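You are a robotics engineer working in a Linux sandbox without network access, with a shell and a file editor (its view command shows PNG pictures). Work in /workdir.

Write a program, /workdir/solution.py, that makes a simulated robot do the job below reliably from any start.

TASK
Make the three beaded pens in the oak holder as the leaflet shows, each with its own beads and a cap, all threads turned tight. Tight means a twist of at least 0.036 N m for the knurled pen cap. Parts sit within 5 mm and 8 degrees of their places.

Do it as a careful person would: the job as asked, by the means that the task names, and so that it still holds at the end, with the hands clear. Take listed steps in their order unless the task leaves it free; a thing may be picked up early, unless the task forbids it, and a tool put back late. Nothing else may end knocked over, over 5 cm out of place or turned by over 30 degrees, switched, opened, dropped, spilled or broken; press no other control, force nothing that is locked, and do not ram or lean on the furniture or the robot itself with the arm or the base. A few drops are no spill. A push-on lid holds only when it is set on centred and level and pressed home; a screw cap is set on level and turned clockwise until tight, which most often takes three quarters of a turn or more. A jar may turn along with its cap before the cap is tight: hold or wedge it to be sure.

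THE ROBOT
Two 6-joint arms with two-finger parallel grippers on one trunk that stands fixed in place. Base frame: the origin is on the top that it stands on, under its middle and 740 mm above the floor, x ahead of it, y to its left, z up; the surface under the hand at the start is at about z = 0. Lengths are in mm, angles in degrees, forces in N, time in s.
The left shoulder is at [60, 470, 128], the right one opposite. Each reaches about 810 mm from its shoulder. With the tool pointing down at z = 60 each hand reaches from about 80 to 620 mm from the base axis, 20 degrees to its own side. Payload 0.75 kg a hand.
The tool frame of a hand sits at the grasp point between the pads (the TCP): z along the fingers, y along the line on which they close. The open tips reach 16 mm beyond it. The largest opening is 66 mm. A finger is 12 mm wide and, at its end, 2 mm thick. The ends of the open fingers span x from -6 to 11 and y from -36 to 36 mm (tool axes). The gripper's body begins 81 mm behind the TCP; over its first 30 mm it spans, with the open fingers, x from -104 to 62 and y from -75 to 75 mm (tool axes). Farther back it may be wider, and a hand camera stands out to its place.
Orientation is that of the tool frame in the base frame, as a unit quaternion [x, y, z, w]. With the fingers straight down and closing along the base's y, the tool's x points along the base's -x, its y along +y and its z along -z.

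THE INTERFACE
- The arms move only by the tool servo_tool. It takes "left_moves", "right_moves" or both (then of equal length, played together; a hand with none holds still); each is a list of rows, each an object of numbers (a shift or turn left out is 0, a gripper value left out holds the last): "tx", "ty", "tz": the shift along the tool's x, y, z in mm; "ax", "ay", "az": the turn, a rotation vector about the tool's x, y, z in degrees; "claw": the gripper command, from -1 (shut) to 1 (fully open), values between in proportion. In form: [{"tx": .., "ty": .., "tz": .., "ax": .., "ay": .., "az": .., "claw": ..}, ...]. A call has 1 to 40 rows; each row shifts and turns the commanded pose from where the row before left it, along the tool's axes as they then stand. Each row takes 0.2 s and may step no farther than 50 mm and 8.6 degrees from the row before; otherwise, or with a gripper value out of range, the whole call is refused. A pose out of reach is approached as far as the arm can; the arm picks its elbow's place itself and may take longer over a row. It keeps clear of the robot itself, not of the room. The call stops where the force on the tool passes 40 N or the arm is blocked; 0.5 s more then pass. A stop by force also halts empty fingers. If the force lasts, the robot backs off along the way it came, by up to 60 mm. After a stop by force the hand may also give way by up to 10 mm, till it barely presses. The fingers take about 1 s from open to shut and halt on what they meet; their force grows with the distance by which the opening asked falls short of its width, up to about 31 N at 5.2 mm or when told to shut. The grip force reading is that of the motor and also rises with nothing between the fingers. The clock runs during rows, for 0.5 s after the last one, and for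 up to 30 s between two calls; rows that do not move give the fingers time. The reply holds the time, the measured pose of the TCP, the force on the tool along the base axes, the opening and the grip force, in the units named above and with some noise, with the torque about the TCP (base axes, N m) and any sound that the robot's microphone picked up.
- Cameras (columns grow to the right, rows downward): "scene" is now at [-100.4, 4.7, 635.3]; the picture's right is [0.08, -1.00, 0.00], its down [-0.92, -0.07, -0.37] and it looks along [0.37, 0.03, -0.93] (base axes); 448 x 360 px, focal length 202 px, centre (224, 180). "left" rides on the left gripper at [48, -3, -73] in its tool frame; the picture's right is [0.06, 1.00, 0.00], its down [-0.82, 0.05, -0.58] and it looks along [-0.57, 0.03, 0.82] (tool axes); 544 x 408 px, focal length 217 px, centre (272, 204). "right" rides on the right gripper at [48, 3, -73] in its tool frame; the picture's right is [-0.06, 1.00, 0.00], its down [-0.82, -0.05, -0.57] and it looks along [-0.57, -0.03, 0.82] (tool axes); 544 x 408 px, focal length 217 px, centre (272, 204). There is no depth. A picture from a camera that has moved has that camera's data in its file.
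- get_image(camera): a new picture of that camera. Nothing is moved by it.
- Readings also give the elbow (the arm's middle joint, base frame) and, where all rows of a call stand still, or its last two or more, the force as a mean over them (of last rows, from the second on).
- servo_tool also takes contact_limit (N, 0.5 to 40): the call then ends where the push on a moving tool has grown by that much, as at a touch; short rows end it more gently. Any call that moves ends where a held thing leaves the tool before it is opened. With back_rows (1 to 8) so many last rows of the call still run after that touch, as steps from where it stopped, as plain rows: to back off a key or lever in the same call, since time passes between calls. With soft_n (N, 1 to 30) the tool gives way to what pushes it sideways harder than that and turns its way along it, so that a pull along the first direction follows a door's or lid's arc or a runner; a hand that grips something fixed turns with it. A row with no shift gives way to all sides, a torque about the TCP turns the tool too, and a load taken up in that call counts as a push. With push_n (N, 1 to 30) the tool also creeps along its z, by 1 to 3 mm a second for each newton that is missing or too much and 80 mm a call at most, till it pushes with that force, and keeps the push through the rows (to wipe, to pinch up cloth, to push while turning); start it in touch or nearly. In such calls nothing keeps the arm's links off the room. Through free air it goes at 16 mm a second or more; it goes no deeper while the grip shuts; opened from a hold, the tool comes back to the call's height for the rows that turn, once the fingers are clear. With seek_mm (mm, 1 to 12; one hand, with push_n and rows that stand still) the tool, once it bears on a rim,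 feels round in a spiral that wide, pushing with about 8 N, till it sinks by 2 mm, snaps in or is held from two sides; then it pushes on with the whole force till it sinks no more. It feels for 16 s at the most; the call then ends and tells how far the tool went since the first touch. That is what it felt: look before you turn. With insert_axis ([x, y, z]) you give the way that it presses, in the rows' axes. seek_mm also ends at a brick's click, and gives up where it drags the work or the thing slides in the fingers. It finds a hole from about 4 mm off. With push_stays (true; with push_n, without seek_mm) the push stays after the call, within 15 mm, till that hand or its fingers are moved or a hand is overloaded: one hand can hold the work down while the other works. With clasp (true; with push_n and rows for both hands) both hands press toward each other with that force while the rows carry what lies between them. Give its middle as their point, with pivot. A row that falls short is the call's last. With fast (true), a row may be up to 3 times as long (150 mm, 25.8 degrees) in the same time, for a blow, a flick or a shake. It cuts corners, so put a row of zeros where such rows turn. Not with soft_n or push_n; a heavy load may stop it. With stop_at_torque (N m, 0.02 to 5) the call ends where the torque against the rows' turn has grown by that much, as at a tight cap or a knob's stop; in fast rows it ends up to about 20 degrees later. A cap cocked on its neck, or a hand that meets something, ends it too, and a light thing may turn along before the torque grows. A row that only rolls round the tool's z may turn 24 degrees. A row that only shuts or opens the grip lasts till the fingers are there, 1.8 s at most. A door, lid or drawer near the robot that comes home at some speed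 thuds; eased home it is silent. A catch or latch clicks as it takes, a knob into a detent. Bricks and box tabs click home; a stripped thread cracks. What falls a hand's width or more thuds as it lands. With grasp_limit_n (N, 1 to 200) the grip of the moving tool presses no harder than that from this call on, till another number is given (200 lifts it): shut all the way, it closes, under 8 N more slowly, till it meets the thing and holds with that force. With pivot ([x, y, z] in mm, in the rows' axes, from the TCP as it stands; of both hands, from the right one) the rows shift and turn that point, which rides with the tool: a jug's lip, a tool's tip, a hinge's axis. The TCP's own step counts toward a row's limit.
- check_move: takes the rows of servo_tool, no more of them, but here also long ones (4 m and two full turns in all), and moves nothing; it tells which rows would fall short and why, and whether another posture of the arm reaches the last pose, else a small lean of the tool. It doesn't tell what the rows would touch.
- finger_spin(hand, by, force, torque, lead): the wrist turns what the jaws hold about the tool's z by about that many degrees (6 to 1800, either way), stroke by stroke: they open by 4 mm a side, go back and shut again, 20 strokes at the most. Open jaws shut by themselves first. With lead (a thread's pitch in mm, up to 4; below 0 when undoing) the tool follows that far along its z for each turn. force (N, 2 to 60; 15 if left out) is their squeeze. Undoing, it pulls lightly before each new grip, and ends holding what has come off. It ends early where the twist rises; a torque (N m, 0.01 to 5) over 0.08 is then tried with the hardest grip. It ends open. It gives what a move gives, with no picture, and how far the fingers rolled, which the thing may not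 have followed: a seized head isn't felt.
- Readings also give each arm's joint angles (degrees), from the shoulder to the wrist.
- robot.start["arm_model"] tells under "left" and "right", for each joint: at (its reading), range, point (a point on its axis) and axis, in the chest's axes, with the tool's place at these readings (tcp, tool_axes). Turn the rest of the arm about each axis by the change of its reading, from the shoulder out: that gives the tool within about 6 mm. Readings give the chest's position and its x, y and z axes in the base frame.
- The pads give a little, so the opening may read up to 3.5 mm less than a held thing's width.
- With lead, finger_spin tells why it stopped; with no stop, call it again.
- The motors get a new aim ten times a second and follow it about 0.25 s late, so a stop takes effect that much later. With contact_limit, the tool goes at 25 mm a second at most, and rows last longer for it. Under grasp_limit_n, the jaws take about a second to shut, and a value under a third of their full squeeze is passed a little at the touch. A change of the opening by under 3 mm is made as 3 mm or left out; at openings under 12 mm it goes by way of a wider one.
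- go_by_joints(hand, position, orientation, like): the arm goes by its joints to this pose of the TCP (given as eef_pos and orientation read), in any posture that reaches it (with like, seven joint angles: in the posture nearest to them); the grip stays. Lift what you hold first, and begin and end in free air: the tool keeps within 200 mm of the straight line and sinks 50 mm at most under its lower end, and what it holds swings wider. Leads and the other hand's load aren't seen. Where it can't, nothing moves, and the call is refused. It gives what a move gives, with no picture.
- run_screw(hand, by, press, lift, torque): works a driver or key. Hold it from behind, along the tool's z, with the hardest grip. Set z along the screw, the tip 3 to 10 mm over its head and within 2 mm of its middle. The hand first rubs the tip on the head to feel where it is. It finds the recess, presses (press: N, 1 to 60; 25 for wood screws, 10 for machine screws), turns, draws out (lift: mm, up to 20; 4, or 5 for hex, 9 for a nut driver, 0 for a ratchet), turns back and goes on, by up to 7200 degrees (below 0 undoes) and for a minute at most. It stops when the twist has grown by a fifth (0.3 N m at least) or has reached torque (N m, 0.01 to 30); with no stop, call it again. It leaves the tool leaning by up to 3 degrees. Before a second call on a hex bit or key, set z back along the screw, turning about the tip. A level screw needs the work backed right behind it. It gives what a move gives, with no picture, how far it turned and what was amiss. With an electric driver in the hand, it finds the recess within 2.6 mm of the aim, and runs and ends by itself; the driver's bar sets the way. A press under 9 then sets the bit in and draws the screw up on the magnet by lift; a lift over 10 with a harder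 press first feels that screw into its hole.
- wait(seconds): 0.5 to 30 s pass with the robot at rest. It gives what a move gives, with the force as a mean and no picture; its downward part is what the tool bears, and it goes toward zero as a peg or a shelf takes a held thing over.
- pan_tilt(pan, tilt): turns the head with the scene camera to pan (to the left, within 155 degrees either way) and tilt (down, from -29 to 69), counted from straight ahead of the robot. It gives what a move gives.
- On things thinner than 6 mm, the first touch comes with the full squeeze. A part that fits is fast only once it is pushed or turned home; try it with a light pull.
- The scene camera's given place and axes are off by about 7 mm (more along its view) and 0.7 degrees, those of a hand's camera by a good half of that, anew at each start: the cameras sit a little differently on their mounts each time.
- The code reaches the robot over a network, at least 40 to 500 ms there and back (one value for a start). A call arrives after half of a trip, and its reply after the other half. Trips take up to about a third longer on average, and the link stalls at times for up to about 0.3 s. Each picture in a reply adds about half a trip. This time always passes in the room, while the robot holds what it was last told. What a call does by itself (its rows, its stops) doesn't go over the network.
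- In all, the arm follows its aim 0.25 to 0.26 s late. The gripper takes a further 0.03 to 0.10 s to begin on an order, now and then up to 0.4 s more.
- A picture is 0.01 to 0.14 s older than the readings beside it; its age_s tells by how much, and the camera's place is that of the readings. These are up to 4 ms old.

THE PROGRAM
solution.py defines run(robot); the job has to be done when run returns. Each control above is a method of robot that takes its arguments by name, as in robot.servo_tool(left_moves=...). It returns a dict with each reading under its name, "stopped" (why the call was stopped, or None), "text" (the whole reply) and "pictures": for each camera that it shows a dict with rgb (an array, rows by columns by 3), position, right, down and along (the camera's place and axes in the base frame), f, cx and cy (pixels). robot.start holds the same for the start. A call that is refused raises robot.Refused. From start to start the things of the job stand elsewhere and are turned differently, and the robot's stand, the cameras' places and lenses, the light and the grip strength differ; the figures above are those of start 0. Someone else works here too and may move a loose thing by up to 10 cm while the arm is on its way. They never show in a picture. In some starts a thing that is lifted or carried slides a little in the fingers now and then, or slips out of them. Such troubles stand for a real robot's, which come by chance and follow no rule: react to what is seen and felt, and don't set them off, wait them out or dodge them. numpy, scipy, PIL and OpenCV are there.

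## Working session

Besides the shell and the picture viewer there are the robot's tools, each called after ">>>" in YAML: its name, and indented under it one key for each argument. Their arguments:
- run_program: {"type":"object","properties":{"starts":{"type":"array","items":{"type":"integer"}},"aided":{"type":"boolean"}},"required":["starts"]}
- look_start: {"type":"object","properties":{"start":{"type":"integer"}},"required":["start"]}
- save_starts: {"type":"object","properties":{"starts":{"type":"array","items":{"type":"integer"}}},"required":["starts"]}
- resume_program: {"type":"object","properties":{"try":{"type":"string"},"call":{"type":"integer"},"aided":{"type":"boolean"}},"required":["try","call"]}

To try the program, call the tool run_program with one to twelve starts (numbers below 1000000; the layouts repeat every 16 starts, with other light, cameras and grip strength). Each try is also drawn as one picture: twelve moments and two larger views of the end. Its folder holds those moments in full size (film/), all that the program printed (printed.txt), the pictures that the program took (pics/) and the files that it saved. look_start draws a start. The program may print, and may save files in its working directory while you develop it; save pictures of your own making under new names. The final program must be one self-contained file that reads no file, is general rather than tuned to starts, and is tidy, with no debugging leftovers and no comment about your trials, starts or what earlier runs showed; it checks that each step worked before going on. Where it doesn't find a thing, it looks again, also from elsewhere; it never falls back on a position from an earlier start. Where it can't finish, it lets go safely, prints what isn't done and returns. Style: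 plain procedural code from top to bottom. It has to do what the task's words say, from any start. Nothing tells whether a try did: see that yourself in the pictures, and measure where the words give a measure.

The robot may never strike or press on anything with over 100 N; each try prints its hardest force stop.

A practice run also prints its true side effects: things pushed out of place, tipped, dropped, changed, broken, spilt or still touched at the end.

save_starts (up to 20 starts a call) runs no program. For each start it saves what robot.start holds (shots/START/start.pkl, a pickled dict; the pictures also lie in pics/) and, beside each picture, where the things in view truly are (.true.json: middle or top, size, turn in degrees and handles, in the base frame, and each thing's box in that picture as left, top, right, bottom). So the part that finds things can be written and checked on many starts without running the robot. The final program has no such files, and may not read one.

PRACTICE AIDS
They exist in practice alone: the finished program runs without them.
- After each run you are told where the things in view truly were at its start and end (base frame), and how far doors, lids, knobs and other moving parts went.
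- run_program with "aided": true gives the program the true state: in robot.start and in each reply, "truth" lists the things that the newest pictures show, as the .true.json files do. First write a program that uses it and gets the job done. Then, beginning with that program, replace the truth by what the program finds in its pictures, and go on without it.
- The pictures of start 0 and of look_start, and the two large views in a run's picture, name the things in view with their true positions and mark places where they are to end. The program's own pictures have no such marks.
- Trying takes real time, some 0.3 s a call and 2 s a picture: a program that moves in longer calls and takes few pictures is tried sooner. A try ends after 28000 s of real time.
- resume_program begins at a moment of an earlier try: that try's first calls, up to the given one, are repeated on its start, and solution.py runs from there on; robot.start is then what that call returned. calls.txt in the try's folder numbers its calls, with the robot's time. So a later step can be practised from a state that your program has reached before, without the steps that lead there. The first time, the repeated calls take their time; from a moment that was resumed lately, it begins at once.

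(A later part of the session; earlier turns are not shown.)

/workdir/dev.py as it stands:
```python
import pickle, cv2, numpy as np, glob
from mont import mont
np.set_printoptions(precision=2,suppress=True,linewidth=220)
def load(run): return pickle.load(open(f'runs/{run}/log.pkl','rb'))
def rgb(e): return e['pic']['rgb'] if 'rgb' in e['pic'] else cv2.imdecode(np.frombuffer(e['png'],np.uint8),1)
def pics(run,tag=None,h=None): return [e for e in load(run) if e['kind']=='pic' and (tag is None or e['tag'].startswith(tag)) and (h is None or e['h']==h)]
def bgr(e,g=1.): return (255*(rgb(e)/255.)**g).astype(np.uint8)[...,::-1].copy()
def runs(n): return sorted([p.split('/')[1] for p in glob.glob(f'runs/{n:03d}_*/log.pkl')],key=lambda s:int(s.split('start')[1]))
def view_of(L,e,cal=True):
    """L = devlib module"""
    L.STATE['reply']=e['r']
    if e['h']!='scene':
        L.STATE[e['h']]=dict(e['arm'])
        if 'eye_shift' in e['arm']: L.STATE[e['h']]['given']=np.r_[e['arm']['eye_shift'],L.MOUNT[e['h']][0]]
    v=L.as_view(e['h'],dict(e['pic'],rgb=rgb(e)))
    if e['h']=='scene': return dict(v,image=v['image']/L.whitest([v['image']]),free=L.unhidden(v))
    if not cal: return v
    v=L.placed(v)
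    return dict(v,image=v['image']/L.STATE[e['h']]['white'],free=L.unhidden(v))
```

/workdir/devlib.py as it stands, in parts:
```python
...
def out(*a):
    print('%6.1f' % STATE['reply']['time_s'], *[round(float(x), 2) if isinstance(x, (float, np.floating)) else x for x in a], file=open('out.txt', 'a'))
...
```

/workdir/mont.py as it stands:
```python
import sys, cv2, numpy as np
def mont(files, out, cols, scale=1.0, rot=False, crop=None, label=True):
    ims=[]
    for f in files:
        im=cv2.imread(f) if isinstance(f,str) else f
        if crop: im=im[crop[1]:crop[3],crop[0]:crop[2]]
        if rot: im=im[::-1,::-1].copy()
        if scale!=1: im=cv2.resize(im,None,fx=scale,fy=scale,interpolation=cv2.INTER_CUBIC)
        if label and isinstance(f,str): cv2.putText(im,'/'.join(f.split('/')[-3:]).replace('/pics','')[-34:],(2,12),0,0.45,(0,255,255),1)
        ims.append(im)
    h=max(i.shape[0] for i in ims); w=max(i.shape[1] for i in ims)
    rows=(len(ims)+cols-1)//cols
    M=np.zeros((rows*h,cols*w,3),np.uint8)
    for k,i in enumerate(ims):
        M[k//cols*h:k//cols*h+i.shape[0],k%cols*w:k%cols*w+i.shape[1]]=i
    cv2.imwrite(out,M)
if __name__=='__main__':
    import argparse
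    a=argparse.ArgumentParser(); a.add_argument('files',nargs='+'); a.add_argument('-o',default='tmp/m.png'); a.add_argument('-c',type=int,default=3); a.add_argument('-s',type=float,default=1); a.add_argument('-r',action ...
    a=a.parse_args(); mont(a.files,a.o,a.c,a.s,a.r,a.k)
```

>>> run_program:
  starts: [53,58,37,42,21,26]
  aided: true

```text
start 53: the program ran to its end; ended at 2060 s after 1133 calls; force stops 0; side effects: none; picture: runs/042_start53/film.png
truly, at the start (base frame, mm): oak pen holder middle [333.0, -11.0, 23.0], turned -41.0 degrees; pink pen blank middle [423.0, 175.0, 82.0], turned -91.0 degrees; purple round bead middle [397.0, -200.0, 16.0], turned -137.0 degrees; white cube bead middle [303.0, -215.0, 16.0], turned -114.0 degrees; orange faceted bead middle [240.0, -365.0, 16.0], turned 80.0 degrees; teal pen blank middle [425.0, 295.0, 82.0], turned -91.0 degrees; yellow cube bead middle [483.0, -247.0, 8.0], turned 152.0 degrees; black round bead middle [380.0, -295.0, 16.0], turned -123.0 degrees; purple pen blank middle [424.0, 235.0, 82.0], turned -91.0 degrees; green faceted bead middle [122.0, -348.0, 8.0], turned -100.0 degrees; pink round bead middle [261.0, -132.0, 8.0], turned -12.0 degrees; knurled pen cap middle [269.0, 157.0, 16.0], turned -144.0 degrees; knurled pen cap middle [244.0, 265.0, 16.0], turned -156.0 degrees; brown round bead middle [345.0, -253.0, 16.0], turned -90.0 degrees; bead board middle [345.0, -280.0, 7.0], turned -90.0 degrees; pen blank board middle [364.0, 236.0, 23.0], turned -91.0 degrees
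truly, at the end (base frame, mm): oak pen holder middle [332.0, -13.0, 23.0], turned -41.0 degrees; pink pen blank middle [287.0, 27.0, 74.0], turned 60.0 degrees; purple round bead middle [287.0, 27.0, 98.0], turned -136.0 degrees; white cube bead middle [287.0, 27.0, 114.0], turned 90.0 degrees; orange faceted bead middle [287.0, 27.0, 130.0], turned 56.0 degrees; teal pen blank middle [332.0, -12.0, 74.0], turned -111.0 degrees; yellow cube bead middle [332.0, -12.0, 98.0], turned 151.0 degrees; red faceted bead middle [332.0, -12.0, 114.0], turned -49.0 degrees; black round bead middle [332.0, -12.0, 130.0], turned -114.0 degrees; purple pen blank middle [377.0, -51.0, 74.0], turned 90.0 degrees; green faceted bead middle [377.0, -51.0, 98.0], turned 63.0 degrees; pink round bead middle [377.0, -51.0, 114.0], turned 59.0 degrees; blue cube bead middle [377.0, -50.0, 130.0], turned -146.0 degrees; knurled pen cap middle [287.0, 27.0, 146.0], turned 163.0 degrees; knurled pen cap middle [377.0, -51.0, 146.0], turned -176.0 degrees; yellow tie-dyed t-shirt middle [306.0, 521.0, 34.0], its own corners (two of the hem, then the upper outer ends) [[386.0, 529.0, 2.0], [314.0, 518.0, 1.0], [257.0, 619.0, 1.0], [361.0, 445.0, 1.0]], the middle of its top edge [218.0, 545.0, 8.0], 20% lying open
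no orange part was found
All three pens are beaded, and their caps are tight.

start 58: the program ran to its end; ended at 1880 s after 1060 calls; force stops 0; side effects: none; picture: runs/042_start58/film.png
truly, at the start (base frame, mm): oak pen holder middle [258.0, 94.0, 23.0], turned -139.0 degrees; pink pen blank middle [374.0, 295.0, 82.0], turned -90.0 degrees; purple round bead middle [295.0, -207.0, 16.0], turned -90.0 degrees; white cube bead middle [420.0, -192.0, 16.0], turned 130.0 degrees; teal pen blank middle [375.0, 415.0, 82.0], turned -90.0 degrees; yellow cube bead middle [267.0, -267.0, 16.0], turned 103.0 degrees; red faceted bead middle [79.0, -264.0, 8.0], turned -159.0 degrees; black round bead middle [270.0, -113.0, 16.0], turned 163.0 degrees; purple pen blank middle [375.0, 355.0, 82.0], turned -90.0 degrees; pink round bead middle [358.0, -300.0, 8.0], turned -138.0 degrees; blue cube bead middle [401.0, -146.0, 16.0], turned 29.0 degrees; knurled pen cap middle [201.0, 340.0, 16.0], turned -64.0 degrees; knurled pen cap middle [215.0, 435.0, 16.0], turned -147.0 degrees; brown round bead middle [295.0, -152.0, 16.0], turned -90.0 degrees; brown round bead middle [365.0, -207.0, 16.0], turned -90.0 degrees; bead board middle [295.0, -180.0, 7.0], turned -90.0 degrees
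truly, at the end (base frame, mm): oak pen holder middle [259.0, 94.0, 23.0], turned -139.0 degrees; green faceted bead middle [215.0, 54.0, 98.0], turned -122.0 degrees; pink round bead middle [216.0, 54.0, 114.0], turned -73.0 degrees; blue cube bead middle [216.0, 54.0, 130.0], turned 20.0 degrees; knurled pen cap middle [216.0, 54.0, 146.0], turned -162.0 degrees; pen blank board middle [314.0, 355.0, 23.0], turned -90.0 degrees; yellow tie-dyed t-shirt middle [256.0, 621.0, 34.0], its own corners (two of the hem, then the upper outer ends) [[335.0, 629.0, 2.0], [264.0, 618.0, 1.0], [207.0, 719.0, 1.0], [310.0, 545.0, 1.0]], the middle of its top edge [168.0, 645.0, 8.0], 20% lying open; brown round bead middle [365.0, -208.0, 16.0], turned -90.0 degrees; bead board middle [295.0, -180.0, 7.0], turned -90.0 degrees; brown round bead middle [295.0, -153.0, 16.0], turned -90.0 degrees
All three pens are beaded, and their caps are tight.

start 37: the program ran to its end; ended at 2214 s after 1155 calls; force stops 0; side effects: none; picture: runs/042_start37/film.png
truly, at the start (base frame, mm): oak pen holder middle [333.0, -11.0, 23.0], turned -41.0 degrees; pink pen blank middle [423.0, 175.0, 82.0], turned -91.0 degrees; purple round bead middle [397.0, -200.0, 16.0], turned -137.0 degrees; white cube bead middle [303.0, -215.0, 16.0], turned -114.0 degrees; orange faceted bead middle [240.0, -365.0, 16.0], turned 80.0 degrees; teal pen blank middle [425.0, 295.0, 82.0], turned -91.0 degrees; yellow cube bead middle [483.0, -247.0, 8.0], turned 152.0 degrees; red faceted bead middle [201.0, -434.0, 8.0], turned 83.0 degrees; black round bead middle [380.0, -295.0, 16.0], turned -123.0 degrees; purple pen blank middle [424.0, 235.0, 82.0], turned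 -91.0 degrees; green faceted bead middle [122.0, -348.0, 8.0], turned -100.0 degrees; pink round bead middle [261.0, -132.0, 8.0], turned -12.0 degrees; blue cube bead middle [469.0, -306.0, 16.0], turned 167.0 degrees; knurled pen cap middle [269.0, 157.0, 16.0], turned -144.0 degrees; knurled pen cap middle [207.0, 269.0, 8.0], turned -32.0 degrees; knurled pen cap middle [244.0, 265.0, 16.0], turned -156.0 degrees
truly, at the end (base frame, mm): oak pen holder middle [333.0, -12.0, 23.0], turned -41.0 degrees; pink pen blank middle [288.0, 28.0, 74.0], turned 11.0 degrees; purple round bead middle [287.0, 29.0, 98.0], turned 69.0 degrees; white cube bead middle [287.0, 30.0, 114.0], turned -23.0 degrees; orange faceted bead middle [287.0, 30.0, 130.0], turned 125.0 degrees; teal pen blank middle [333.0, -12.0, 74.0], turned -100.0 degrees; yellow cube bead middle [333.0, -11.0, 98.0], turned 169.0 degrees; red faceted bead middle [333.0, -11.0, 114.0], turned -131.0 degrees; black round bead middle [333.0, -11.0, 130.0], turned -130.0 degrees; purple pen blank middle [378.0, -51.0, 74.0], turned 92.0 degrees; green faceted bead middle [377.0, -50.0, 98.0], turned 84.0 degrees; pink round bead middle [377.0, -50.0, 114.0], turned 108.0 degrees; blue cube bead middle [377.0, -50.0, 130.0], turned 156.0 degrees; knurled pen cap middle [287.0, 30.0, 146.0], turned 99.0 degrees; knurled pen cap middle [377.0, -50.0, 146.0], turned -179.0 degrees; yellow tie-dyed t-shirt middle [306.0, 521.0, 34.0], its own corners (two of the hem, then the upper outer ends) [[386.0, 529.0, 2.0], [314.0, 518.0, 1.0], [257.0, 619.0, 1.0], [361.0, 445.0, 1.0]], the middle of its top edge [218.0, 545.0, 8.0], 20% lying open
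no blue part was found
All three pens are beaded, and their caps are tight.

start 42: the program ran to its end; ended at 1874 s after 1025 calls; force stops 0; side effects: none; picture: runs/042_start42/film.png
truly, at the start (base frame, mm): oak pen holder middle [258.0, 94.0, 23.0], turned -139.0 degrees; pink pen blank middle [374.0, 295.0, 82.0], turned -90.0 degrees; purple round bead middle [295.0, -207.0, 16.0], turned -90.0 degrees; white cube bead middle [420.0, -192.0, 16.0], turned 130.0 degrees; teal pen blank middle [375.0, 415.0, 82.0], turned -90.0 degrees; yellow cube bead middle [267.0, -267.0, 16.0], turned 103.0 degrees; red faceted bead middle [79.0, -264.0, 8.0], turned -159.0 degrees; black round bead middle [270.0, -113.0, 16.0], turned 163.0 degrees; purple pen blank middle [375.0, 355.0, 82.0], turned -90.0 degrees; pink round bead middle [358.0, -300.0, 8.0], turned -138.0 degrees; blue cube bead middle [401.0, -146.0, 16.0], turned 29.0 degrees; brown round bead middle [295.0, -152.0, 16.0], turned -90.0 degrees; pen blank board middle [315.0, 355.0, 23.0], turned -90.0 degrees; brown round bead middle [365.0, -207.0, 16.0], turned -90.0 degrees; bead board middle [295.0, -180.0, 7.0], turned -90.0 degrees; beaded pen leaflet middle [568.0, 80.0, 133.0], turned -90.0 degrees
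truly, at the end (base frame, mm): oak pen holder middle [259.0, 94.0, 23.0], turned -139.0 degrees; orange faceted bead middle [303.0, 132.0, 130.0], turned 55.0 degrees; purple pen blank middle [213.0, 55.0, 74.0], turned 103.0 degrees; green faceted bead middle [212.0, 55.0, 98.0], turned -85.0 degrees; pink round bead middle [212.0, 55.0, 114.0], turned 103.0 degrees; blue cube bead middle [212.0, 55.0, 130.0], turned 49.0 degrees; knurled pen cap middle [211.0, 55.0, 146.0], turned -122.0 degrees; pen blank board middle [314.0, 355.0, 23.0], turned -90.0 degrees; yellow tie-dyed t-shirt middle [256.0, 621.0, 34.0], its own corners (two of the hem, then the upper outer ends) [[335.0, 629.0, 2.0], [264.0, 618.0, 1.0], [207.0, 719.0, 1.0], [310.0, 545.0, 1.0]], the middle of its top edge [168.0, 645.0, 8.0], 20% lying open; brown round bead middle [365.0, -208.0, 16.0], turned -90.0 degrees; bead board middle [295.0, -180.0, 7.0], turned -90.0 degrees; brown round bead middle [295.0, -153.0, 16.0], turned -90.0 degrees
All three pens are beaded, and their caps are tight.

start 21: the program ran to its end; ended at 2211 s after 1127 calls; force stops 0; side effects: none; picture: runs/042_start21/film.png
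truly, at the start (base frame, mm): oak pen holder middle [333.0, -11.0, 23.0], turned -41.0 degrees; pink pen blank middle [423.0, 175.0, 82.0], turned -91.0 degrees; purple round bead middle [397.0, -200.0, 16.0], turned -137.0 degrees; white cube bead middle [303.0, -215.0, 16.0], turned -114.0 degrees; teal pen blank middle [425.0, 295.0, 82.0], turned -91.0 degrees; yellow cube bead middle [483.0, -247.0, 8.0], turned 152.0 degrees; red faceted bead middle [201.0, -434.0, 8.0], turned 83.0 degrees; black round bead middle [380.0, -295.0, 16.0], turned -123.0 degrees; purple pen blank middle [424.0, 235.0, 82.0], turned -91.0 degrees; green faceted bead middle [122.0, -348.0, 8.0], turned -100.0 degrees; pink round bead middle [261.0, -132.0, 8.0], turned -12.0 degrees; blue cube bead middle [469.0, -306.0, 16.0], turned 167.0 degrees; knurled pen cap middle [269.0, 157.0, 16.0], turned -144.0 degrees; knurled pen cap middle [244.0, 265.0, 16.0], turned -156.0 degrees; brown round bead middle [345.0, -253.0, 16.0], turned -90.0 degrees; brown round bead middle [415.0, -308.0, 16.0], turned -90.0 degrees
truly, at the end (base frame, mm): oak pen holder middle [334.0, -13.0, 23.0], turned -42.0 degrees; pink pen blank middle [288.0, 27.0, 74.0], turned 53.0 degrees; purple round bead middle [287.0, 27.0, 98.0], turned 126.0 degrees; white cube bead middle [287.0, 27.0, 114.0], turned 70.0 degrees; orange faceted bead middle [287.0, 27.0, 130.0], turned 157.0 degrees; teal pen blank middle [334.0, -13.0, 74.0], turned -125.0 degrees; yellow cube bead middle [333.0, -13.0, 98.0], turned -43.0 degrees; red faceted bead middle [333.0, -13.0, 114.0], turned -63.0 degrees; black round bead middle [333.0, -13.0, 130.0], turned -146.0 degrees; purple pen blank middle [379.0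, -53.0, 74.0], turned 57.0 degrees; green faceted bead middle [379.0, -53.0, 98.0], turned 54.0 degrees; pink round bead middle [379.0, -53.0, 114.0], turned -80.0 degrees; blue cube bead middle [379.0, -53.0, 130.0], turned -146.0 degrees; knurled pen cap middle [286.0, 26.0, 146.0], turned -154.0 degrees; knurled pen cap middle [379.0, -53.0, 146.0], turned 118.0 degrees; knurled pen cap middle [333.0, -13.0, 146.0], turned -5.0 degrees
the right arm was stopped: stopped in row 19 (right hand): the held thing left the tool; the commanded pose is now the measured one
All three pens are beaded, and their caps are tight.

start 26: the program ran to its end; ended at 3950 s after 1702 calls; force stops 0; side effects: none; picture: runs/042_start26/film.png
truly, at the start (base frame, mm): oak pen holder middle [258.0, 94.0, 23.0], turned -139.0 degrees; pink pen blank middle [374.0, 295.0, 82.0], turned -90.0 degrees; purple round bead middle [295.0, -207.0, 16.0], turned -90.0 degrees; white cube bead middle [420.0, -192.0, 16.0], turned 130.0 degrees; orange faceted bead middle [169.0, -219.0, 16.0], turned 136.0 degrees; teal pen blank middle [375.0, 415.0, 82.0], turned -90.0 degrees; yellow cube bead middle [267.0, -267.0, 16.0], turned 103.0 degrees; red faceted bead middle [79.0, -264.0, 8.0], turned -159.0 degrees; black round bead middle [270.0, -113.0, 16.0], turned 163.0 degrees; purple pen blank middle [375.0, 355.0, 82.0], turned -90.0 degrees; green faceted bead middle [187.0, -123.0, 16.0], turned 106.0 degrees; pink round bead middle [358.0, -300.0, 8.0], turned -138.0 degrees; blue cube bead middle [401.0, -146.0, 16.0], turned 29.0 degrees; knurled pen cap middle [215.0, 435.0, 16.0], turned -147.0 degrees; brown round bead middle [295.0, -152.0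, 16.0], turned -90.0 degrees; brown round bead middle [365.0, -207.0, 16.0], turned -90.0 degrees
truly, at the end (base frame, mm): oak pen holder middle [259.0, 95.0, 23.0], turned -139.0 degrees; pink pen blank middle [304.0, 134.0, 74.0], turned -127.0 degrees; purple round bead middle [304.0, 134.0, 98.0], turned 41.0 degrees; white cube bead middle [304.0, 134.0, 114.0], turned -145.0 degrees; orange faceted bead middle [304.0, 134.0, 130.0], turned -88.0 degrees; teal pen blank middle [259.0, 95.0, 74.0], turned 156.0 degrees; yellow cube bead middle [259.0, 96.0, 98.0], turned -63.0 degrees; red faceted bead middle [259.0, 96.0, 114.0], turned 115.0 degrees; black round bead middle [260.0, 95.0, 130.0], turned -59.0 degrees; purple pen blank middle [213.0, 55.0, 74.0], turned -143.0 degrees; green faceted bead middle [214.0, 54.0, 98.0], turned 34.0 degrees; pink round bead middle [214.0, 54.0, 114.0], turned -115.0 degrees; blue cube bead middle [213.0, 53.0, 130.0], turned 178.0 degrees; knurled pen cap middle [213.0, 53.0, 146.0], turned 18.0 degrees; knurled pen cap middle [304.0, 134.0, 146.0], turned -35.0 degrees; knurled pen cap middle [259.0, 95.0, 146.0], turned -152.0 degrees
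the white part does not go onto the rod
the white part does not go onto the rod
the white part does not go onto the rod
the white part does not go onto the rod
the white part does not go onto the rod
All three pens are beaded, and their caps are tight.
```

```bash
cd /workdir; ls runs/042_start26 | head; cat t43.py; cat src/h_thread.py | grep -n "DEV"; python t43.py 2>&1 | head -3
```

```text
calls.txt
film
film.png
log.pkl
out.txt
pics
printed.txt
solution.py
import glob,re,sys,numpy as np
from dev import runs
np.set_printoptions(precision=1,suppress=True,linewidth=220)
for n in sys.argv[1:]:
  for run in runs(int(n)):
    L=open(f'runs/{run}/out.txt').read().split('\n')
    seq=[];
    for l in L:
        m=re.search(r' peck (\w+) ',l)
        if m:
            if seq and seq[-1][0]==m[1] and not seq[-1][2]: seq[-1][1]+=1
            else: seq.append([m[1],1,0])
        if 'THREADED' in l and seq: seq[-1][2]=1
    print(run,' '.join(f'{k[:3]}{c}' for k,c,_ in seq))
19:    out('   in hand', scores.argmax() / 10 - 7, scores.max() / 3)  #DEV
29:    out('   roll', *max(found))  #DEV
44:        out('rod', tip - socket(colour), score)  #DEV
49:    out('top bead', bead['centre'] - socket(colour), bead['clear'], bead['colour'], 'rod', tip - socket(colour), score, err(colour + ' pen', tip))  #DEV
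61:        out('   dip', asked, sunk, pose(hand)[0] - top)  #DEV
79:        tag('pull')  #DEV
85:    out('pull test', low, high, 'from', views[0]['place'] - socket(colour), STATE['holder'][2], tshow(colour + ' pen'))  #DEV
106:        tag('rod %s %s' % (colour, kind))  #DEV
119:        out('peck', kind, 'yaw', heading(axes[:, 0]), 'lean', lean, 'centre', (place + axes @ HELD)[2])  #DEV
120:        tag('peck ' + kind); look(hand); out('     truth', tshow(colour + ' pen'), err(kind, pose(hand)[0] + pose(hand)[1] @ HELD))  #DEV
136:    tag('is on ' + kind)  #DEV
138:    out('THREADED', kind, part['clear'], part['colour'], part['centre'] - socket(colour), err(kind, part['centre']))  #DEV
```

```bash
cd /workdir && cat src/dev_log.py; cat v.py; cat ds.py
```

```text
import pickle
np.set_printoptions(precision=2, suppress=True, linewidth=250)
LOG = []
def out(*a):
    print('%6.1f' % STATE['reply']['time_s'], *[round(float(x), 2) if isinstance(x, (float, np.floating)) else x for x in a], file=open('out.txt', 'a'))
def slim(r): return {k: v for k, v in r.items() if k not in ('pictures', 'truth', 'arm_model', 'text')}
def log_move(hand, aims, last):
    r = STATE['reply']
    if last: LOG.append(dict(kind='move', h=hand, aim=aims[-1], r=slim(r)))
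    extra = [l for l in r['text'].split('\n') if not l.startswith(('time_s', 'left_', 'right_', 'chest', 'head')) and 'joints allow' not in l and not l.startswith(('hardest', 'stops so'))]
    if extra: out('   text:', ' | '.join(extra)[:300])
def log_drive(hand, path, way):
    LOG[-1].update(path=np.array(path[-6:]), way=way, sag=STATE[hand]['sag'], q=read_joints(hand))
def log_pic(camera, reply):
    import sys, copy
    f = sys._getframe(2); names = []
    while f and len(names) < 4: names.append(f.f_code.co_name); f = f.f_back
    LOG.append(dict(kind='pic', h=camera, pic=reply['pictures'][camera], truth=reply.get('truth'), tag=STATE.get('tag', ''), by=[n for n in names if n != 'look'], r=slim(STATE['reply']),
                    arm=copy.deepcopy(STATE.get(camera)), holder=STATE.get('holder')))
    if reply.get('truth') is not None:
        STATE['truth'] = reply['truth']
def tag(t): STATE['tag'] = t
def truth(name):
    return [t for t in STATE.get('truth', []) if name in t['name']]
def tshow(name):
    return [(t['name'], t['centre'], t['yaw'], t['tilt']) for t in truth(name)]
def mine(p):
    if not STATE.get('truth'): return np.array(p, float)
    if 'H' not in STATE:
        STATE['H'] = [t for e in LOG if e['kind'] == 'pic' and e['tag'] == 'cal' for t in e['truth'] if 'holder' in t['name']][-1]; STATE['h0'] = STATE['holder']
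    t = STATE['H']; h = STATE['h0']
    return np.r_[h[:2], 0] + rot_z(wrap(h[2] - t['yaw'])) @ (np.array(p) - [*t['centre'][:2], 0])
def err(name, p):
    T = [t for t in STATE.get('truth') or [] if (t['name'].startswith(name) and (name.endswith('pen') or t['name'].endswith('bead'))) or (name == 'cap' and t['name'].endswith('cap'))]
    if not T: return '-'
    t = min(T, key=lambda t: norm(mine(t['centre']) - p))
    return 'err', p - mine(t['centre']), t['tilt']
def save():
    for e in LOG:
        if e['kind'] == 'pic' and 'rgb' in e['pic']:
            e['pic'] = dict(e['pic']); e['png'] = cv2.imencode('.png', e['pic'].pop('rgb'))[1].tobytes()
    pickle.dump(LOG, open('log.pkl', 'wb'))


import sys
from dev import *
import argparse
a=argparse.ArgumentParser(); a.add_argument('run'); a.add_argument('-t',nargs='*'); a.add_argument('-H'); a.add_argument('-c',type=int,default=3); a.add_argument('-s',type=float,default=1); a.add_argument('-k',type=int,nargs=4); a.add_argument('-i',type=int,nargs='*'); a.add_argument('-g',type=float,default=1.); a.add_argument('-n',type=int,nargs=2)
a=a.parse_args()
P=[(i,e) for i,e in enumerate(pics(a.run)) if (not a.t or any(e['tag'].startswith(t) for t in a.t)) and (not a.H or e['h']==a.H) and (not a.i or i in a.i)]
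if a.n: P=P[a.n[0]:a.n[1]]
ims=[]
for i,e in P:
    im=bgr(e,a.g)
    if e['h']!='scene': im=im[::-1,::-1].copy()
    if a.k: im=im[a.k[1]:a.k[3],a.k[0]:a.k[2]]
    im=cv2.resize(im,None,fx=a.s,fy=a.s,interpolation=cv2.INTER_CUBIC)
    cv2.putText(im,f"{i} {e['h'][0]} {e['tag']}",(2,12),0,.45,(0,255,255)); ims.append(im)
mont(ims,'tmp/m.png',a.c)
from dev import *
import devlib as L
from devlib import STATE
L.out=lambda *a: None
def frame(P):
    H=[t for e in P if e['tag']=='cal' and e['truth'] for t in e['truth'] if 'holder' in t['name']][-1]
    h=[e['holder'] for e in P if e.get('holder') is not None][0]
    d=L.wrap(h[2]-H['yaw'])
    return lambda p: np.r_[h[:2],0]+L.rot_z(d)@(np.array(p)-[*H['centre'][:2],0]), d
def triples(P,prefix,by=None):
    out=[];cur=[]
    for i,e in enumerate(P):
        ok=e['tag'].startswith(prefix) and (by is None or by in e['by']) and 'find_holder' not in e['by']
        if ok and (not cur or cur[-1][0]==i-1): cur.append((i,e))
        else: cur=[(i,e)] if ok else []
        if len(cur)==3: out.append(cur); cur=[]
    return out
def kind_of(t):
    n=t['name']
    return 'cap' if n.endswith('cap') else n.split()[0] if n.endswith('bead') else None
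ALL=runs(30)+runs(33)+runs(35)
```

```bash
cd /workdir && python t43.py 42; grep -n "white" runs/042_start26/out.txt | head -5; awk '/peck white/{c++} c>=0' runs/042_start26/out.txt | grep -nE "peck white" | head -50 | cut -c1-150
```

```text
042_start21 pur1 yel1 gre1 whi1 red1 pin1 ora1 bla1 blu1 cap3
042_start26 pur1 yel1 gre1 whi1 red1 pin1 ora1 bla1 blu1 cap3
042_start37 pur1 yel1 gre1 whi1 red1 pin1 ora1 bla1 blu1 cap3
042_start42 pur1 yel2 gre1 whi1 red1 pin1 ora1 bla1 blu1 cap3
042_start53 pur1 yel1 gre1 whi1 red1 pin1 ora1 bla1 blu1 cap3
042_start58 pur1 yel1 gre1 whi1 red2 pin4 ora1 bla1 blu1 cap3
23: 189.8 found white
114: 561.6 examine white [ 414.1  -190.75   15.  ] clear 1.13 colour 1.0 [ 0.   -0.09  1.  ] 0.79 [0. 0. 1.] ('err', array([ 2.66,  2.38, -1.  ]), 0)
147: 784.1 TROUBLE in put_on the white part does not go onto the rod
149: 818.0 THREADED white 0.6 0.0 [ -1.4  -4.5 114. ] -
161: 908.0 found white
431:2446.7 peck white yaw 40.66 lean 36.0 centre 136.16
```

```bash
cd /workdir && sed -n 95,165p runs/042_start26/out.txt | cut -c1-230
```

```text
 481.9 peck yellow yaw 119.24 lean 29.0 centre 139.09
 481.9      truth [('teal pen blank', [258.0, 94.0, 74.0], 159.0, 0)] ('err', array([0.91, 0.22, 1.09]), 2)
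 491.7 THREADED yellow 0.93 1.0 [ 0.  -0.5 98. ] ('err', array([ 0.02, -0.86,  0.  ]), 0)
 501.0 examine green [ 181.1 -122.7   16.8] clear 0.94 colour 1.0 [0. 0. 1.] 0.79 [0. 0. 1.] ('err', array([ 2.12, -0.37,  0.8 ]), 0)
 501.0    on right board 0.8
 503.6 hover [ 0.  -0.1  0. ] 0.97 1.0 grip [  0.  165.2  29. ]
 506.0 arrive 1 [0.35 0.7  0.34]
 507.6 grip faceted 16.2 height 0.78
 517.7    rod terms [0.79 0.74 0.05]
 517.7 rod [  0.9  -0.4 143.8] 1.58
 517.7    in hand 0.0 1.89
 528.4 arrive 5 [0.23 0.42 2.  ]
 529.8    dip 8 7.22 [ 0.11  0.45 -7.22]
 531.3    dip 12 13.26 [ -0.12   0.11 -13.26]
 532.8    dip 16 15.37 [  0.77   1.3  -15.37]
 534.2    dip 20 20.03 [  0.67   1.06 -20.03]
 534.2 peck green yaw 99.58 lean 29.22 centre 138.54
 534.2      truth [('purple pen blank', [213.0, 55.0, 74.0], -139.0, 0)] ('err', array([ 1.15, -0.27,  0.54]), 1)
 543.7 THREADED green 0.94 0.99 [ 1.3 -0.3 98. ] ('err', array([1.  , 0.02, 0.  ]), 0)
 561.6 examine white [ 414.1  -190.75   15.  ] clear 1.13 colour 1.0 [ 0.   -0.09  1.  ] 0.79 [0. 0. 1.] ('err', array([ 2.66,  2.38, -1.  ]), 0)
 561.6    on right board -1.0
 565.7 hover [-0.6 -0.1  0. ] 1.08 1.0 grip [  0.  310.8  36. ]
 572.1 arrive 3 [-0.59 -0.83  0.95]
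 573.8 grip cube 15.4 height 0.69
 586.2    rod terms [0.66 0.79 0.02]
 586.2 top bead [-0.2  2.2 98. ] 0.63 0.11 rod [ -0.6   0.8 142.3] 1.47 ('err', array([-0.27, -0.24, 68.3 ]), 0)
 586.2    in hand -0.2 1.03
 599.2 find holder [-0.06  0.41  0.1 ] 78.0
 617.1    rod terms [0.44 0.68 0.08]
 617.1 top bead [ 0.2  2.  98. ] 0.5 0.0 rod [ -0.7   0.2 141.5] 1.2 ('err', array([-0.5 , -0.35, 67.5 ]), 0)
 617.1    in hand -0.2 0.93
 630.2 find holder [-0.06 -0.29  0.01] 81.0
 648.1    rod terms [0.67 0.67 0.09]
 648.1 top bead [ 0.4  2.2 98. ] 0.58 0.0 rod [ -0.2   0.4 142.3] 1.43 ('err', array([-0.06, -0.43, 68.3 ]), 0)
 648.1    in hand -0.2 0.95
 661.1 find holder [-0.18  0.08  0.01] 78.0
 678.5    rod terms [0.72 0.63 0.08]
 678.5 top bead [ 0.3  1.7 98. ] 0.52 0.0 rod [ -0.5   0.5 143.8] 1.43 ('err', array([-0.55, -0.25, 69.8 ]), 0)
 678.5    in hand -0.4 0.93
 691.8 find holder [ 0.31  0.06 -0.  ] 78.0
 709.6    rod terms [0.72 0.55 0.05]
 709.6 top bead [-0.4  2.5 98. ] 0.46 0.0 rod [ -0.3   0.9 143.6] 1.33 ('err', array([-0.03,  0.21, 69.6 ]), 0)
 709.6    in hand 0.4 0.94
 722.7 find holder [0.07 0.04 0.  ] 78.0
 740.5    rod terms [0.68 0.68 0.03]
 740.5 top bead [-0.3  0.5 98. ] 0.53 0.0 rod [ -1.    0.2 143.2] 1.39 ('err', array([-0.67, -0.45, 69.2 ]), 0)
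 740.5    in hand 0.4 0.95
 753.6 find holder [-0.23  0.02  0.04] 79.0
 771.1    rod terms [0.6  0.55 0.05]
 771.1 top bead [ 0.2  2.1 98. ] 0.47 0.0 rod [ -0.6   0.4 144.8] 1.19 ('err', array([-0.52, -0.2 , 70.8 ]), 0)
 771.1    in hand 0.4 0.93
 784.1 find holder [-0.03 -0.09  0.04] 79.0
 784.1 TROUBLE in put_on the white part does not go onto the rod
 803.8 arrive 4 [-0.31  1.68  2.57]
 818.0 THREADED white 0.6 0.0 [ -1.4  -4.5 114. ] -
 908.0 find holder [ 0.23 -0.16 -0.2 ] 78.0
 908.0 board left 0.73 [308.75 353.75   8.  ] -0.5 [(array([ 286.54, -180.16,    7.  ]), -90.0)]
 908.0 board right 0.71 [ 290. -180.    8.] 0.0 [(array([ 286.54, -180.16,    7.  ]), -90.0)]
 908.0 found purple
 908.0    peaks [(0.26, 206.0, 58.0)]
 908.0 found pink
 908.0    peaks [(0.91, 351.0, -299.0), (0.35, 296.0, 135.0)]
 908.0 found black
 908.0    peaks [(0.72, 265.0, -115.0), (0.42, 368.0, 255.0), (0.41, 95.0, 375.0), (0.37, 108.0, -549.0), (0.33, 396.0, 362.0)]
 908.0 found brown
 908.0    peaks [(0.85, 360.0, -208.0), (0.82, 290.0, -151.0), (0.79, 218.0, -206.0), (0.49, 492.0, 21.0), (0.38, 211.0, 6.0)]
 908.0 found white
 908.0    peaks [(0.62, 415.0, -190.0), (0.43, 192.0, 345.0), (0.41, 210.0, 439.0), (0.38, 154.0, 318.0), (0.36, 508.0, 16.0)]
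 908.0 found yellow
 908.0    peaks []
 908.0 found blue
```

```bash
cd /workdir && python v.py 042_start26 -t "rod pink white" -n 0 6 -c 3 -s 1 && grep -nE "top bead|TROUBLE|peck white|THREADED purple" runs/042_start26/out.txt | cut -c1-140 | head -70
```

```text
82: 426.5 THREADED purple 1.03 1.0 [-0.9  1.2 98. ] ('err', array([-0.57,  0.16,  0.  ]), 0)
120: 586.2 top bead [-0.2  2.2 98. ] 0.63 0.11 rod [ -0.6   0.8 142.3] 1.47 ('err', array([-0.27, -0.24, 68.3 ]), 0)
124: 617.1 top bead [ 0.2  2.  98. ] 0.5 0.0 rod [ -0.7   0.2 141.5] 1.2 ('err', array([-0.5 , -0.35, 67.5 ]), 0)
128: 648.1 top bead [ 0.4  2.2 98. ] 0.58 0.0 rod [ -0.2   0.4 142.3] 1.43 ('err', array([-0.06, -0.43, 68.3 ]), 0)
132: 678.5 top bead [ 0.3  1.7 98. ] 0.52 0.0 rod [ -0.5   0.5 143.8] 1.43 ('err', array([-0.55, -0.25, 69.8 ]), 0)
136: 709.6 top bead [-0.4  2.5 98. ] 0.46 0.0 rod [ -0.3   0.9 143.6] 1.33 ('err', array([-0.03,  0.21, 69.6 ]), 0)
140: 740.5 top bead [-0.3  0.5 98. ] 0.53 0.0 rod [ -1.    0.2 143.2] 1.39 ('err', array([-0.67, -0.45, 69.2 ]), 0)
144: 771.1 top bead [ 0.2  2.1 98. ] 0.47 0.0 rod [ -0.6   0.4 144.8] 1.19 ('err', array([-0.52, -0.2 , 70.8 ]), 0)
147: 784.1 TROUBLE in put_on the white part does not go onto the rod
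181: 955.2 top bead [ 0.2  2.  98. ] 0.58 0.0 rod [ -0.6   0.6 143. ] 1.43 ('err', array([-0.21, -0.36, 69.  ]), 0)
185: 985.6 top bead [ 0.3  2.1 98. ] 0.63 0.07 rod [ -0.4   0.8 141.1] 1.48 ('err', array([-0.4 , -0.06, 67.1 ]), 0)
189:1016.5 top bead [-0.2  1.8 98. ] 0.63 0.0 rod [ -0.4   0.6 141.5] 1.44 ('err', array([-0.21, -0.24, 67.5 ]), 0)
193:1047.2 top bead [-0.3  0.8 98. ] 0.53 0.0 rod [ -0.4   0.5 141.5] 1.39 ('err', array([-0.31, -0.37, 67.5 ]), 0)
197:1078.5 top bead [ 0.5  2.2 98. ] 0.55 0.0 rod [ -0.7   0.3 143.4] 1.45 ('err', array([-0.57, -0.63, 69.4 ]), 0)
201:1109.3 top bead [ 0.   2.2 98. ] 0.55 0.0 rod [ -0.6   0.8 142.3] 1.52 ('err', array([-0.48, -0.07, 68.3 ]), 0)
205:1140.2 top bead [ 0.3  1.4 98. ] 0.6 0.0 rod [ -0.4   0.  141.5] 1.34 ('err', array([-0.28, -0.53, 67.5 ]), 0)
208:1153.4 TROUBLE in put_on the white part does not go onto the rod
242:1321.6 top bead [-0.1  1.7 98. ] 0.7 0.26 rod [ -0.8   0.6 141.9] 1.49 ('err', array([-0.45, -0.26, 67.9 ]), 0)
246:1352.9 top bead [-0.1  1.6 98. ] 0.66 0.01 rod [ -0.6   0.2 140.7] 1.45 ('err', array([-0.33, -0.71, 66.7 ]), 0)
250:1383.9 top bead [ 0.5  1.7 98. ] 0.63 0.01 rod [  0.    0.9 140.8] 1.58 ('err', array([-0.07, -0.07, 66.8 ]), 0)
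254:1414.8 top bead [-0.6  1.4 98. ] 0.69 0.0 rod [ -0.5   0.5 141.5] 1.43 ('err', array([-0.17, -0.3 , 67.5 ]), 0)
258:1445.7 top bead [ 0.   1.4 98. ] 0.63 0.01 rod [ -0.4   0.5 143. ] 1.51 ('err', array([-0.15, -0.31, 69.  ]), 0)
262:1476.6 top bead [ 0.3  1.7 98. ] 0.59 0.0 rod [ -0.5   0.5 141.9] 1.41 ('err', array([-0.35, -0.46, 67.9 ]), 0)
266:1507.1 top bead [ 0.2  1.8 98. ] 0.62 0.0 rod [ -0.5   0.6 141.9] 1.38 ('err', array([-0.38, -0.23, 67.9 ]), 0)
269:1520.3 TROUBLE in put_on the white part does not go onto the rod
303:1690.2 top bead [-0.1  1.6 98. ] 0.7 0.32 rod [ -0.3   0.7 141.1] 1.44 ('err', array([-0. , -0.3, 67.1]), 0)
307:1720.9 top bead [ 0.3  1.6 98. ] 0.68 0.28 rod [ -0.4   0.1 141.9] 1.34 ('err', array([-0.37, -0.56, 67.9 ]), 0)
311:1751.4 top bead [ 0.5  1.8 98. ] 0.73 0.3 rod [ -0.3   0.4 141.9] 1.36 ('err', array([-0.19, -0.24, 67.9 ]), 0)
315:1782.5 top bead [-0.2  1.7 98. ] 0.72 0.32 rod [ -0.5   0.7 140.7] 1.44 ('err', array([-0.12, -0.17, 66.7 ]), 0)
319:1813.5 top bead [-0.1  2.2 98. ] 0.68 0.34 rod [ -1.    0.7 141.9] 1.39 ('err', array([-0.68,  0.01, 67.9 ]), 0)
323:1844.5 top bead [ 0.4  2.3 98. ] 0.63 0.03 rod [ -0.7   0.5 141.9] 1.48 ('err', array([-0.44, -0.31, 67.9 ]), 0)
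327:1875.4 top bead [ 0.4  2.1 98. ] 0.66 0.2 rod [ -0.7   0.5 143. ] 1.52 ('err', array([-0.64, -0.3 , 69.  ]), 0)
330:1888.5 TROUBLE in put_on the white part does not go onto the rod
364:2068.5 top bead [-0.5  2.1 98. ] 0.69 0.45 rod [ -1.3   0.6 143.2] 1.42 ('err', array([-0.76, -0.25, 69.2 ]), 0)
368:2099.5 top bead [ 0.1  1.6 98. ] 0.68 0.21 rod [ -0.6   0.2 143. ] 1.44 ('err', array([-0.41, -0.38, 69.  ]), 0)
372:2130.2 top bead [ 0.1  1.3 98. ] 0.54 0.0 rod [ -0.4   0.2 141.9] 1.45 ('err', array([-0.26, -0.32, 67.9 ]), 0)
376:2160.9 top bead [ 0.2  1.8 98. ] 0.63 0.0 rod [ -0.3   0.5 141.5] 1.28 ('err', array([-0.34, -0.35, 67.5 ]), 0)
380:2191.6 top bead [-0.1  1.7 98. ] 0.7 0.15 rod [ -0.4   0.6 141.1] 1.4 ('err', array([-0.34, -0.14, 67.1 ]), 0)
384:2222.5 top bead [ 0.4  2.1 98. ] 0.54 0.01 rod [ -0.8   0.5 142.6] 1.44 ('err', array([-0.68, -0.29, 68.6 ]), 0)
388:2253.1 top bead [ 0.2  2.2 98. ] 0.51 0.0 rod [ -0.5   0.5 143. ] 1.3 ('err', array([-0.3 , -0.35, 69.  ]), 0)
391:2266.3 TROUBLE in put_on the white part does not go onto the rod
425:2433.4 top bead [ 0.   1.8 98. ] 0.76 0.64 rod [ -0.2   0.9 141.1] 1.45 ('err', array([-0.01, -0.18, 67.1 ]), 0)
431:2446.7 peck white yaw 40.66 lean 36.0 centre 136.16
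440:2494.5 top bead [ 0.1  0.  98. ] 0.95 1.0 rod [  0.6   0.5 142.6] 1.79 ('err', array([ 0.49,  0.09, 68.6 ]), 0)
455:2553.1 top bead [ 1.4 -0.2 98. ] 0.95 1.0 rod [  1.3  -0.5 139.2] 1.46 ('err', array([ 0.88, -1.25, 65.2 ]), 0)
459:2560.8 top bead [ 1.2  0.  98. ] 0.92 1.0 rod [  1.3   0.1 140.8] 1.68 ('err', array([ 0.88, -0.65, 66.8 ]), 0)
475:2621.6 top bead [ -0.1   0.9 114. ] 0.97 1.0 rod [  0.1   0.5 141.9] 1.64 ('err', array([ 0.3 ,  0.42, 67.9 ]), 0)
490:2684.9 top bead [  0.2   0.  114. ] 1.0 1.0 rod [ -0.1  -0.1 141.9] 1.86 ('err', array([-0.21, -0.51, 67.9 ]), 0)
506:2758.0 top bead [  1.3   0.4 114. ] 0.92 1.0 rod [  0.9  -0.1 142.2] 1.61 ('err', array([ 0.48, -0.85, 68.2 ]), 0)
523:2827.8 top bead [  2.9  -0.4 130. ] 0.91 1.0 rod [  2.9  -0.7 141.5] 3.04 ('err', array([ 2.1 , -0.77, 67.5 ]), 1)
572:3197.2 top bead [  1.1   0.7 130. ] 1.16 1.0 rod [  1.4   0.4 143. ] 2.94 ('err', array([ 1.55, -0.02, 69.  ]), 0)
621:3605.2 top bead [  1.1   0.4 130. ] 1.1 1.0 rod [  1.8   0.5 142.6] 3.15 ('err', array([ 1.72, -0.85, 68.6 ]), 0)
```

View /workdir/tmp/m.png

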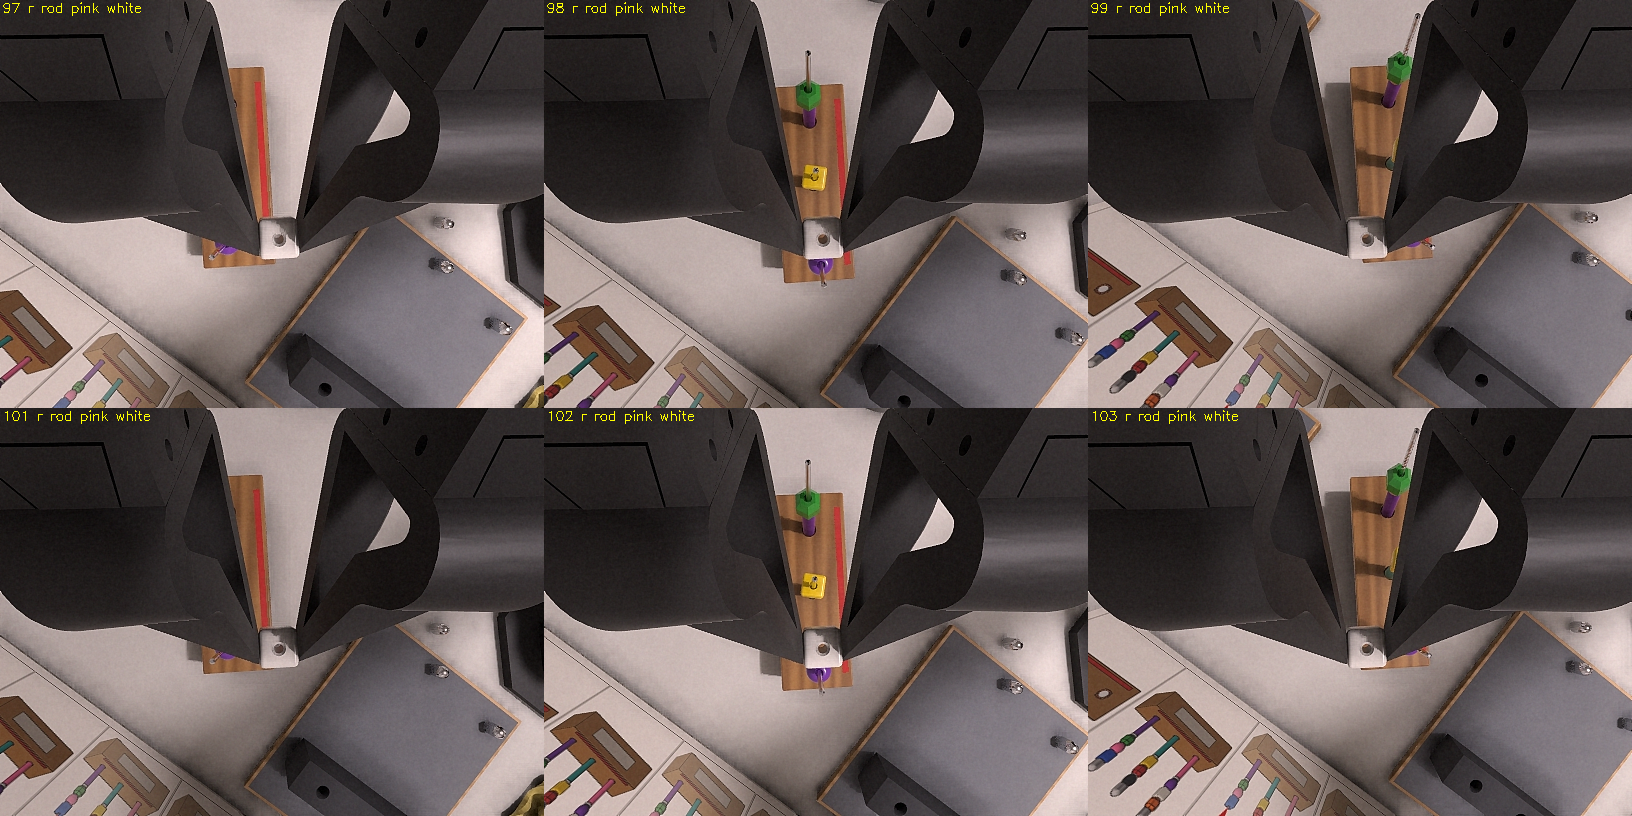

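```bash
cd /workdir && cat > t70.py <<'E'
import re,collections,numpy as np
from dev import runs
R=collections.defaultdict(list)
for n in (35,36,37,42):
  for run in runs(n):
    last=None
    for l in open(f'runs/{run}/out.txt'):
        m=re.search(r'top bead \[(.*?)\] (\S+) (\S+) rod',l)
        if m: last=(float(m[1].split()[2]),float(m[2]),float(m[3]))
        m=re.search(r' peck (\w+) yaw (\S+) lean (\S+)',l)
        if m and last: R[round(float(m[3])/3.5)*3.5,last[0]].append((last[1],last[2],run,m[1])); last=None
for k in sorted(R):
    v=R[k]; print(k,len(v),'clear min %.2f med %.2f'%(min(x[0] for x in v),np.median([x[0] for x in v])),'colour min %.2f'%min(x[1] for x in v), sorted({x[2][4:] for x in v}) if k[0]>32 else '')
E
python t70.py; grep -n "rod_spots" -r src | cut -c1-170
```

```text
(28.0, 98.0) 91 clear min 0.75 med 0.92 colour min 0.78 
(28.0, 114.0) 87 clear min 0.73 med 0.93 colour min 1.00 
(28.0, 130.0) 156 clear min 0.78 med 1.03 colour min 0.87 
(35.0, 98.0) 6 clear min 0.72 med 0.76 colour min 0.64 ['start26', 'start42', 'start43', 'start47', 'start58']
(35.0, 114.0) 6 clear min 0.80 med 0.97 colour min 1.00 ['start26', 'start42', 'start43', 'start47', 'start58']
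src/h_thread.py:104:        tip, spots = socket(colour) + ROD_TIP * UP, [spot_at(lean, -5), spot_at(lean, 30, 0, -10)] + rod_spots(lean)
src/g_pens.py:6:def rod_spots(lean):
src/g_pens.py:14:    return [look_at(hand, tip, axes, spot, width) for spot in rod_spots(lean)]
src/g_pens.py:50:        spots = [HELD] + [spot + spot_at(lean, PEN_HALF) - HELD for spot in rod_spots(lean)]
src/g_pens.py:94:    return rod_views(hand, tip, choose(hand, tip, rod_spots(LEAN), any_yaw(LEAN), 32), LEAN, 32)
```

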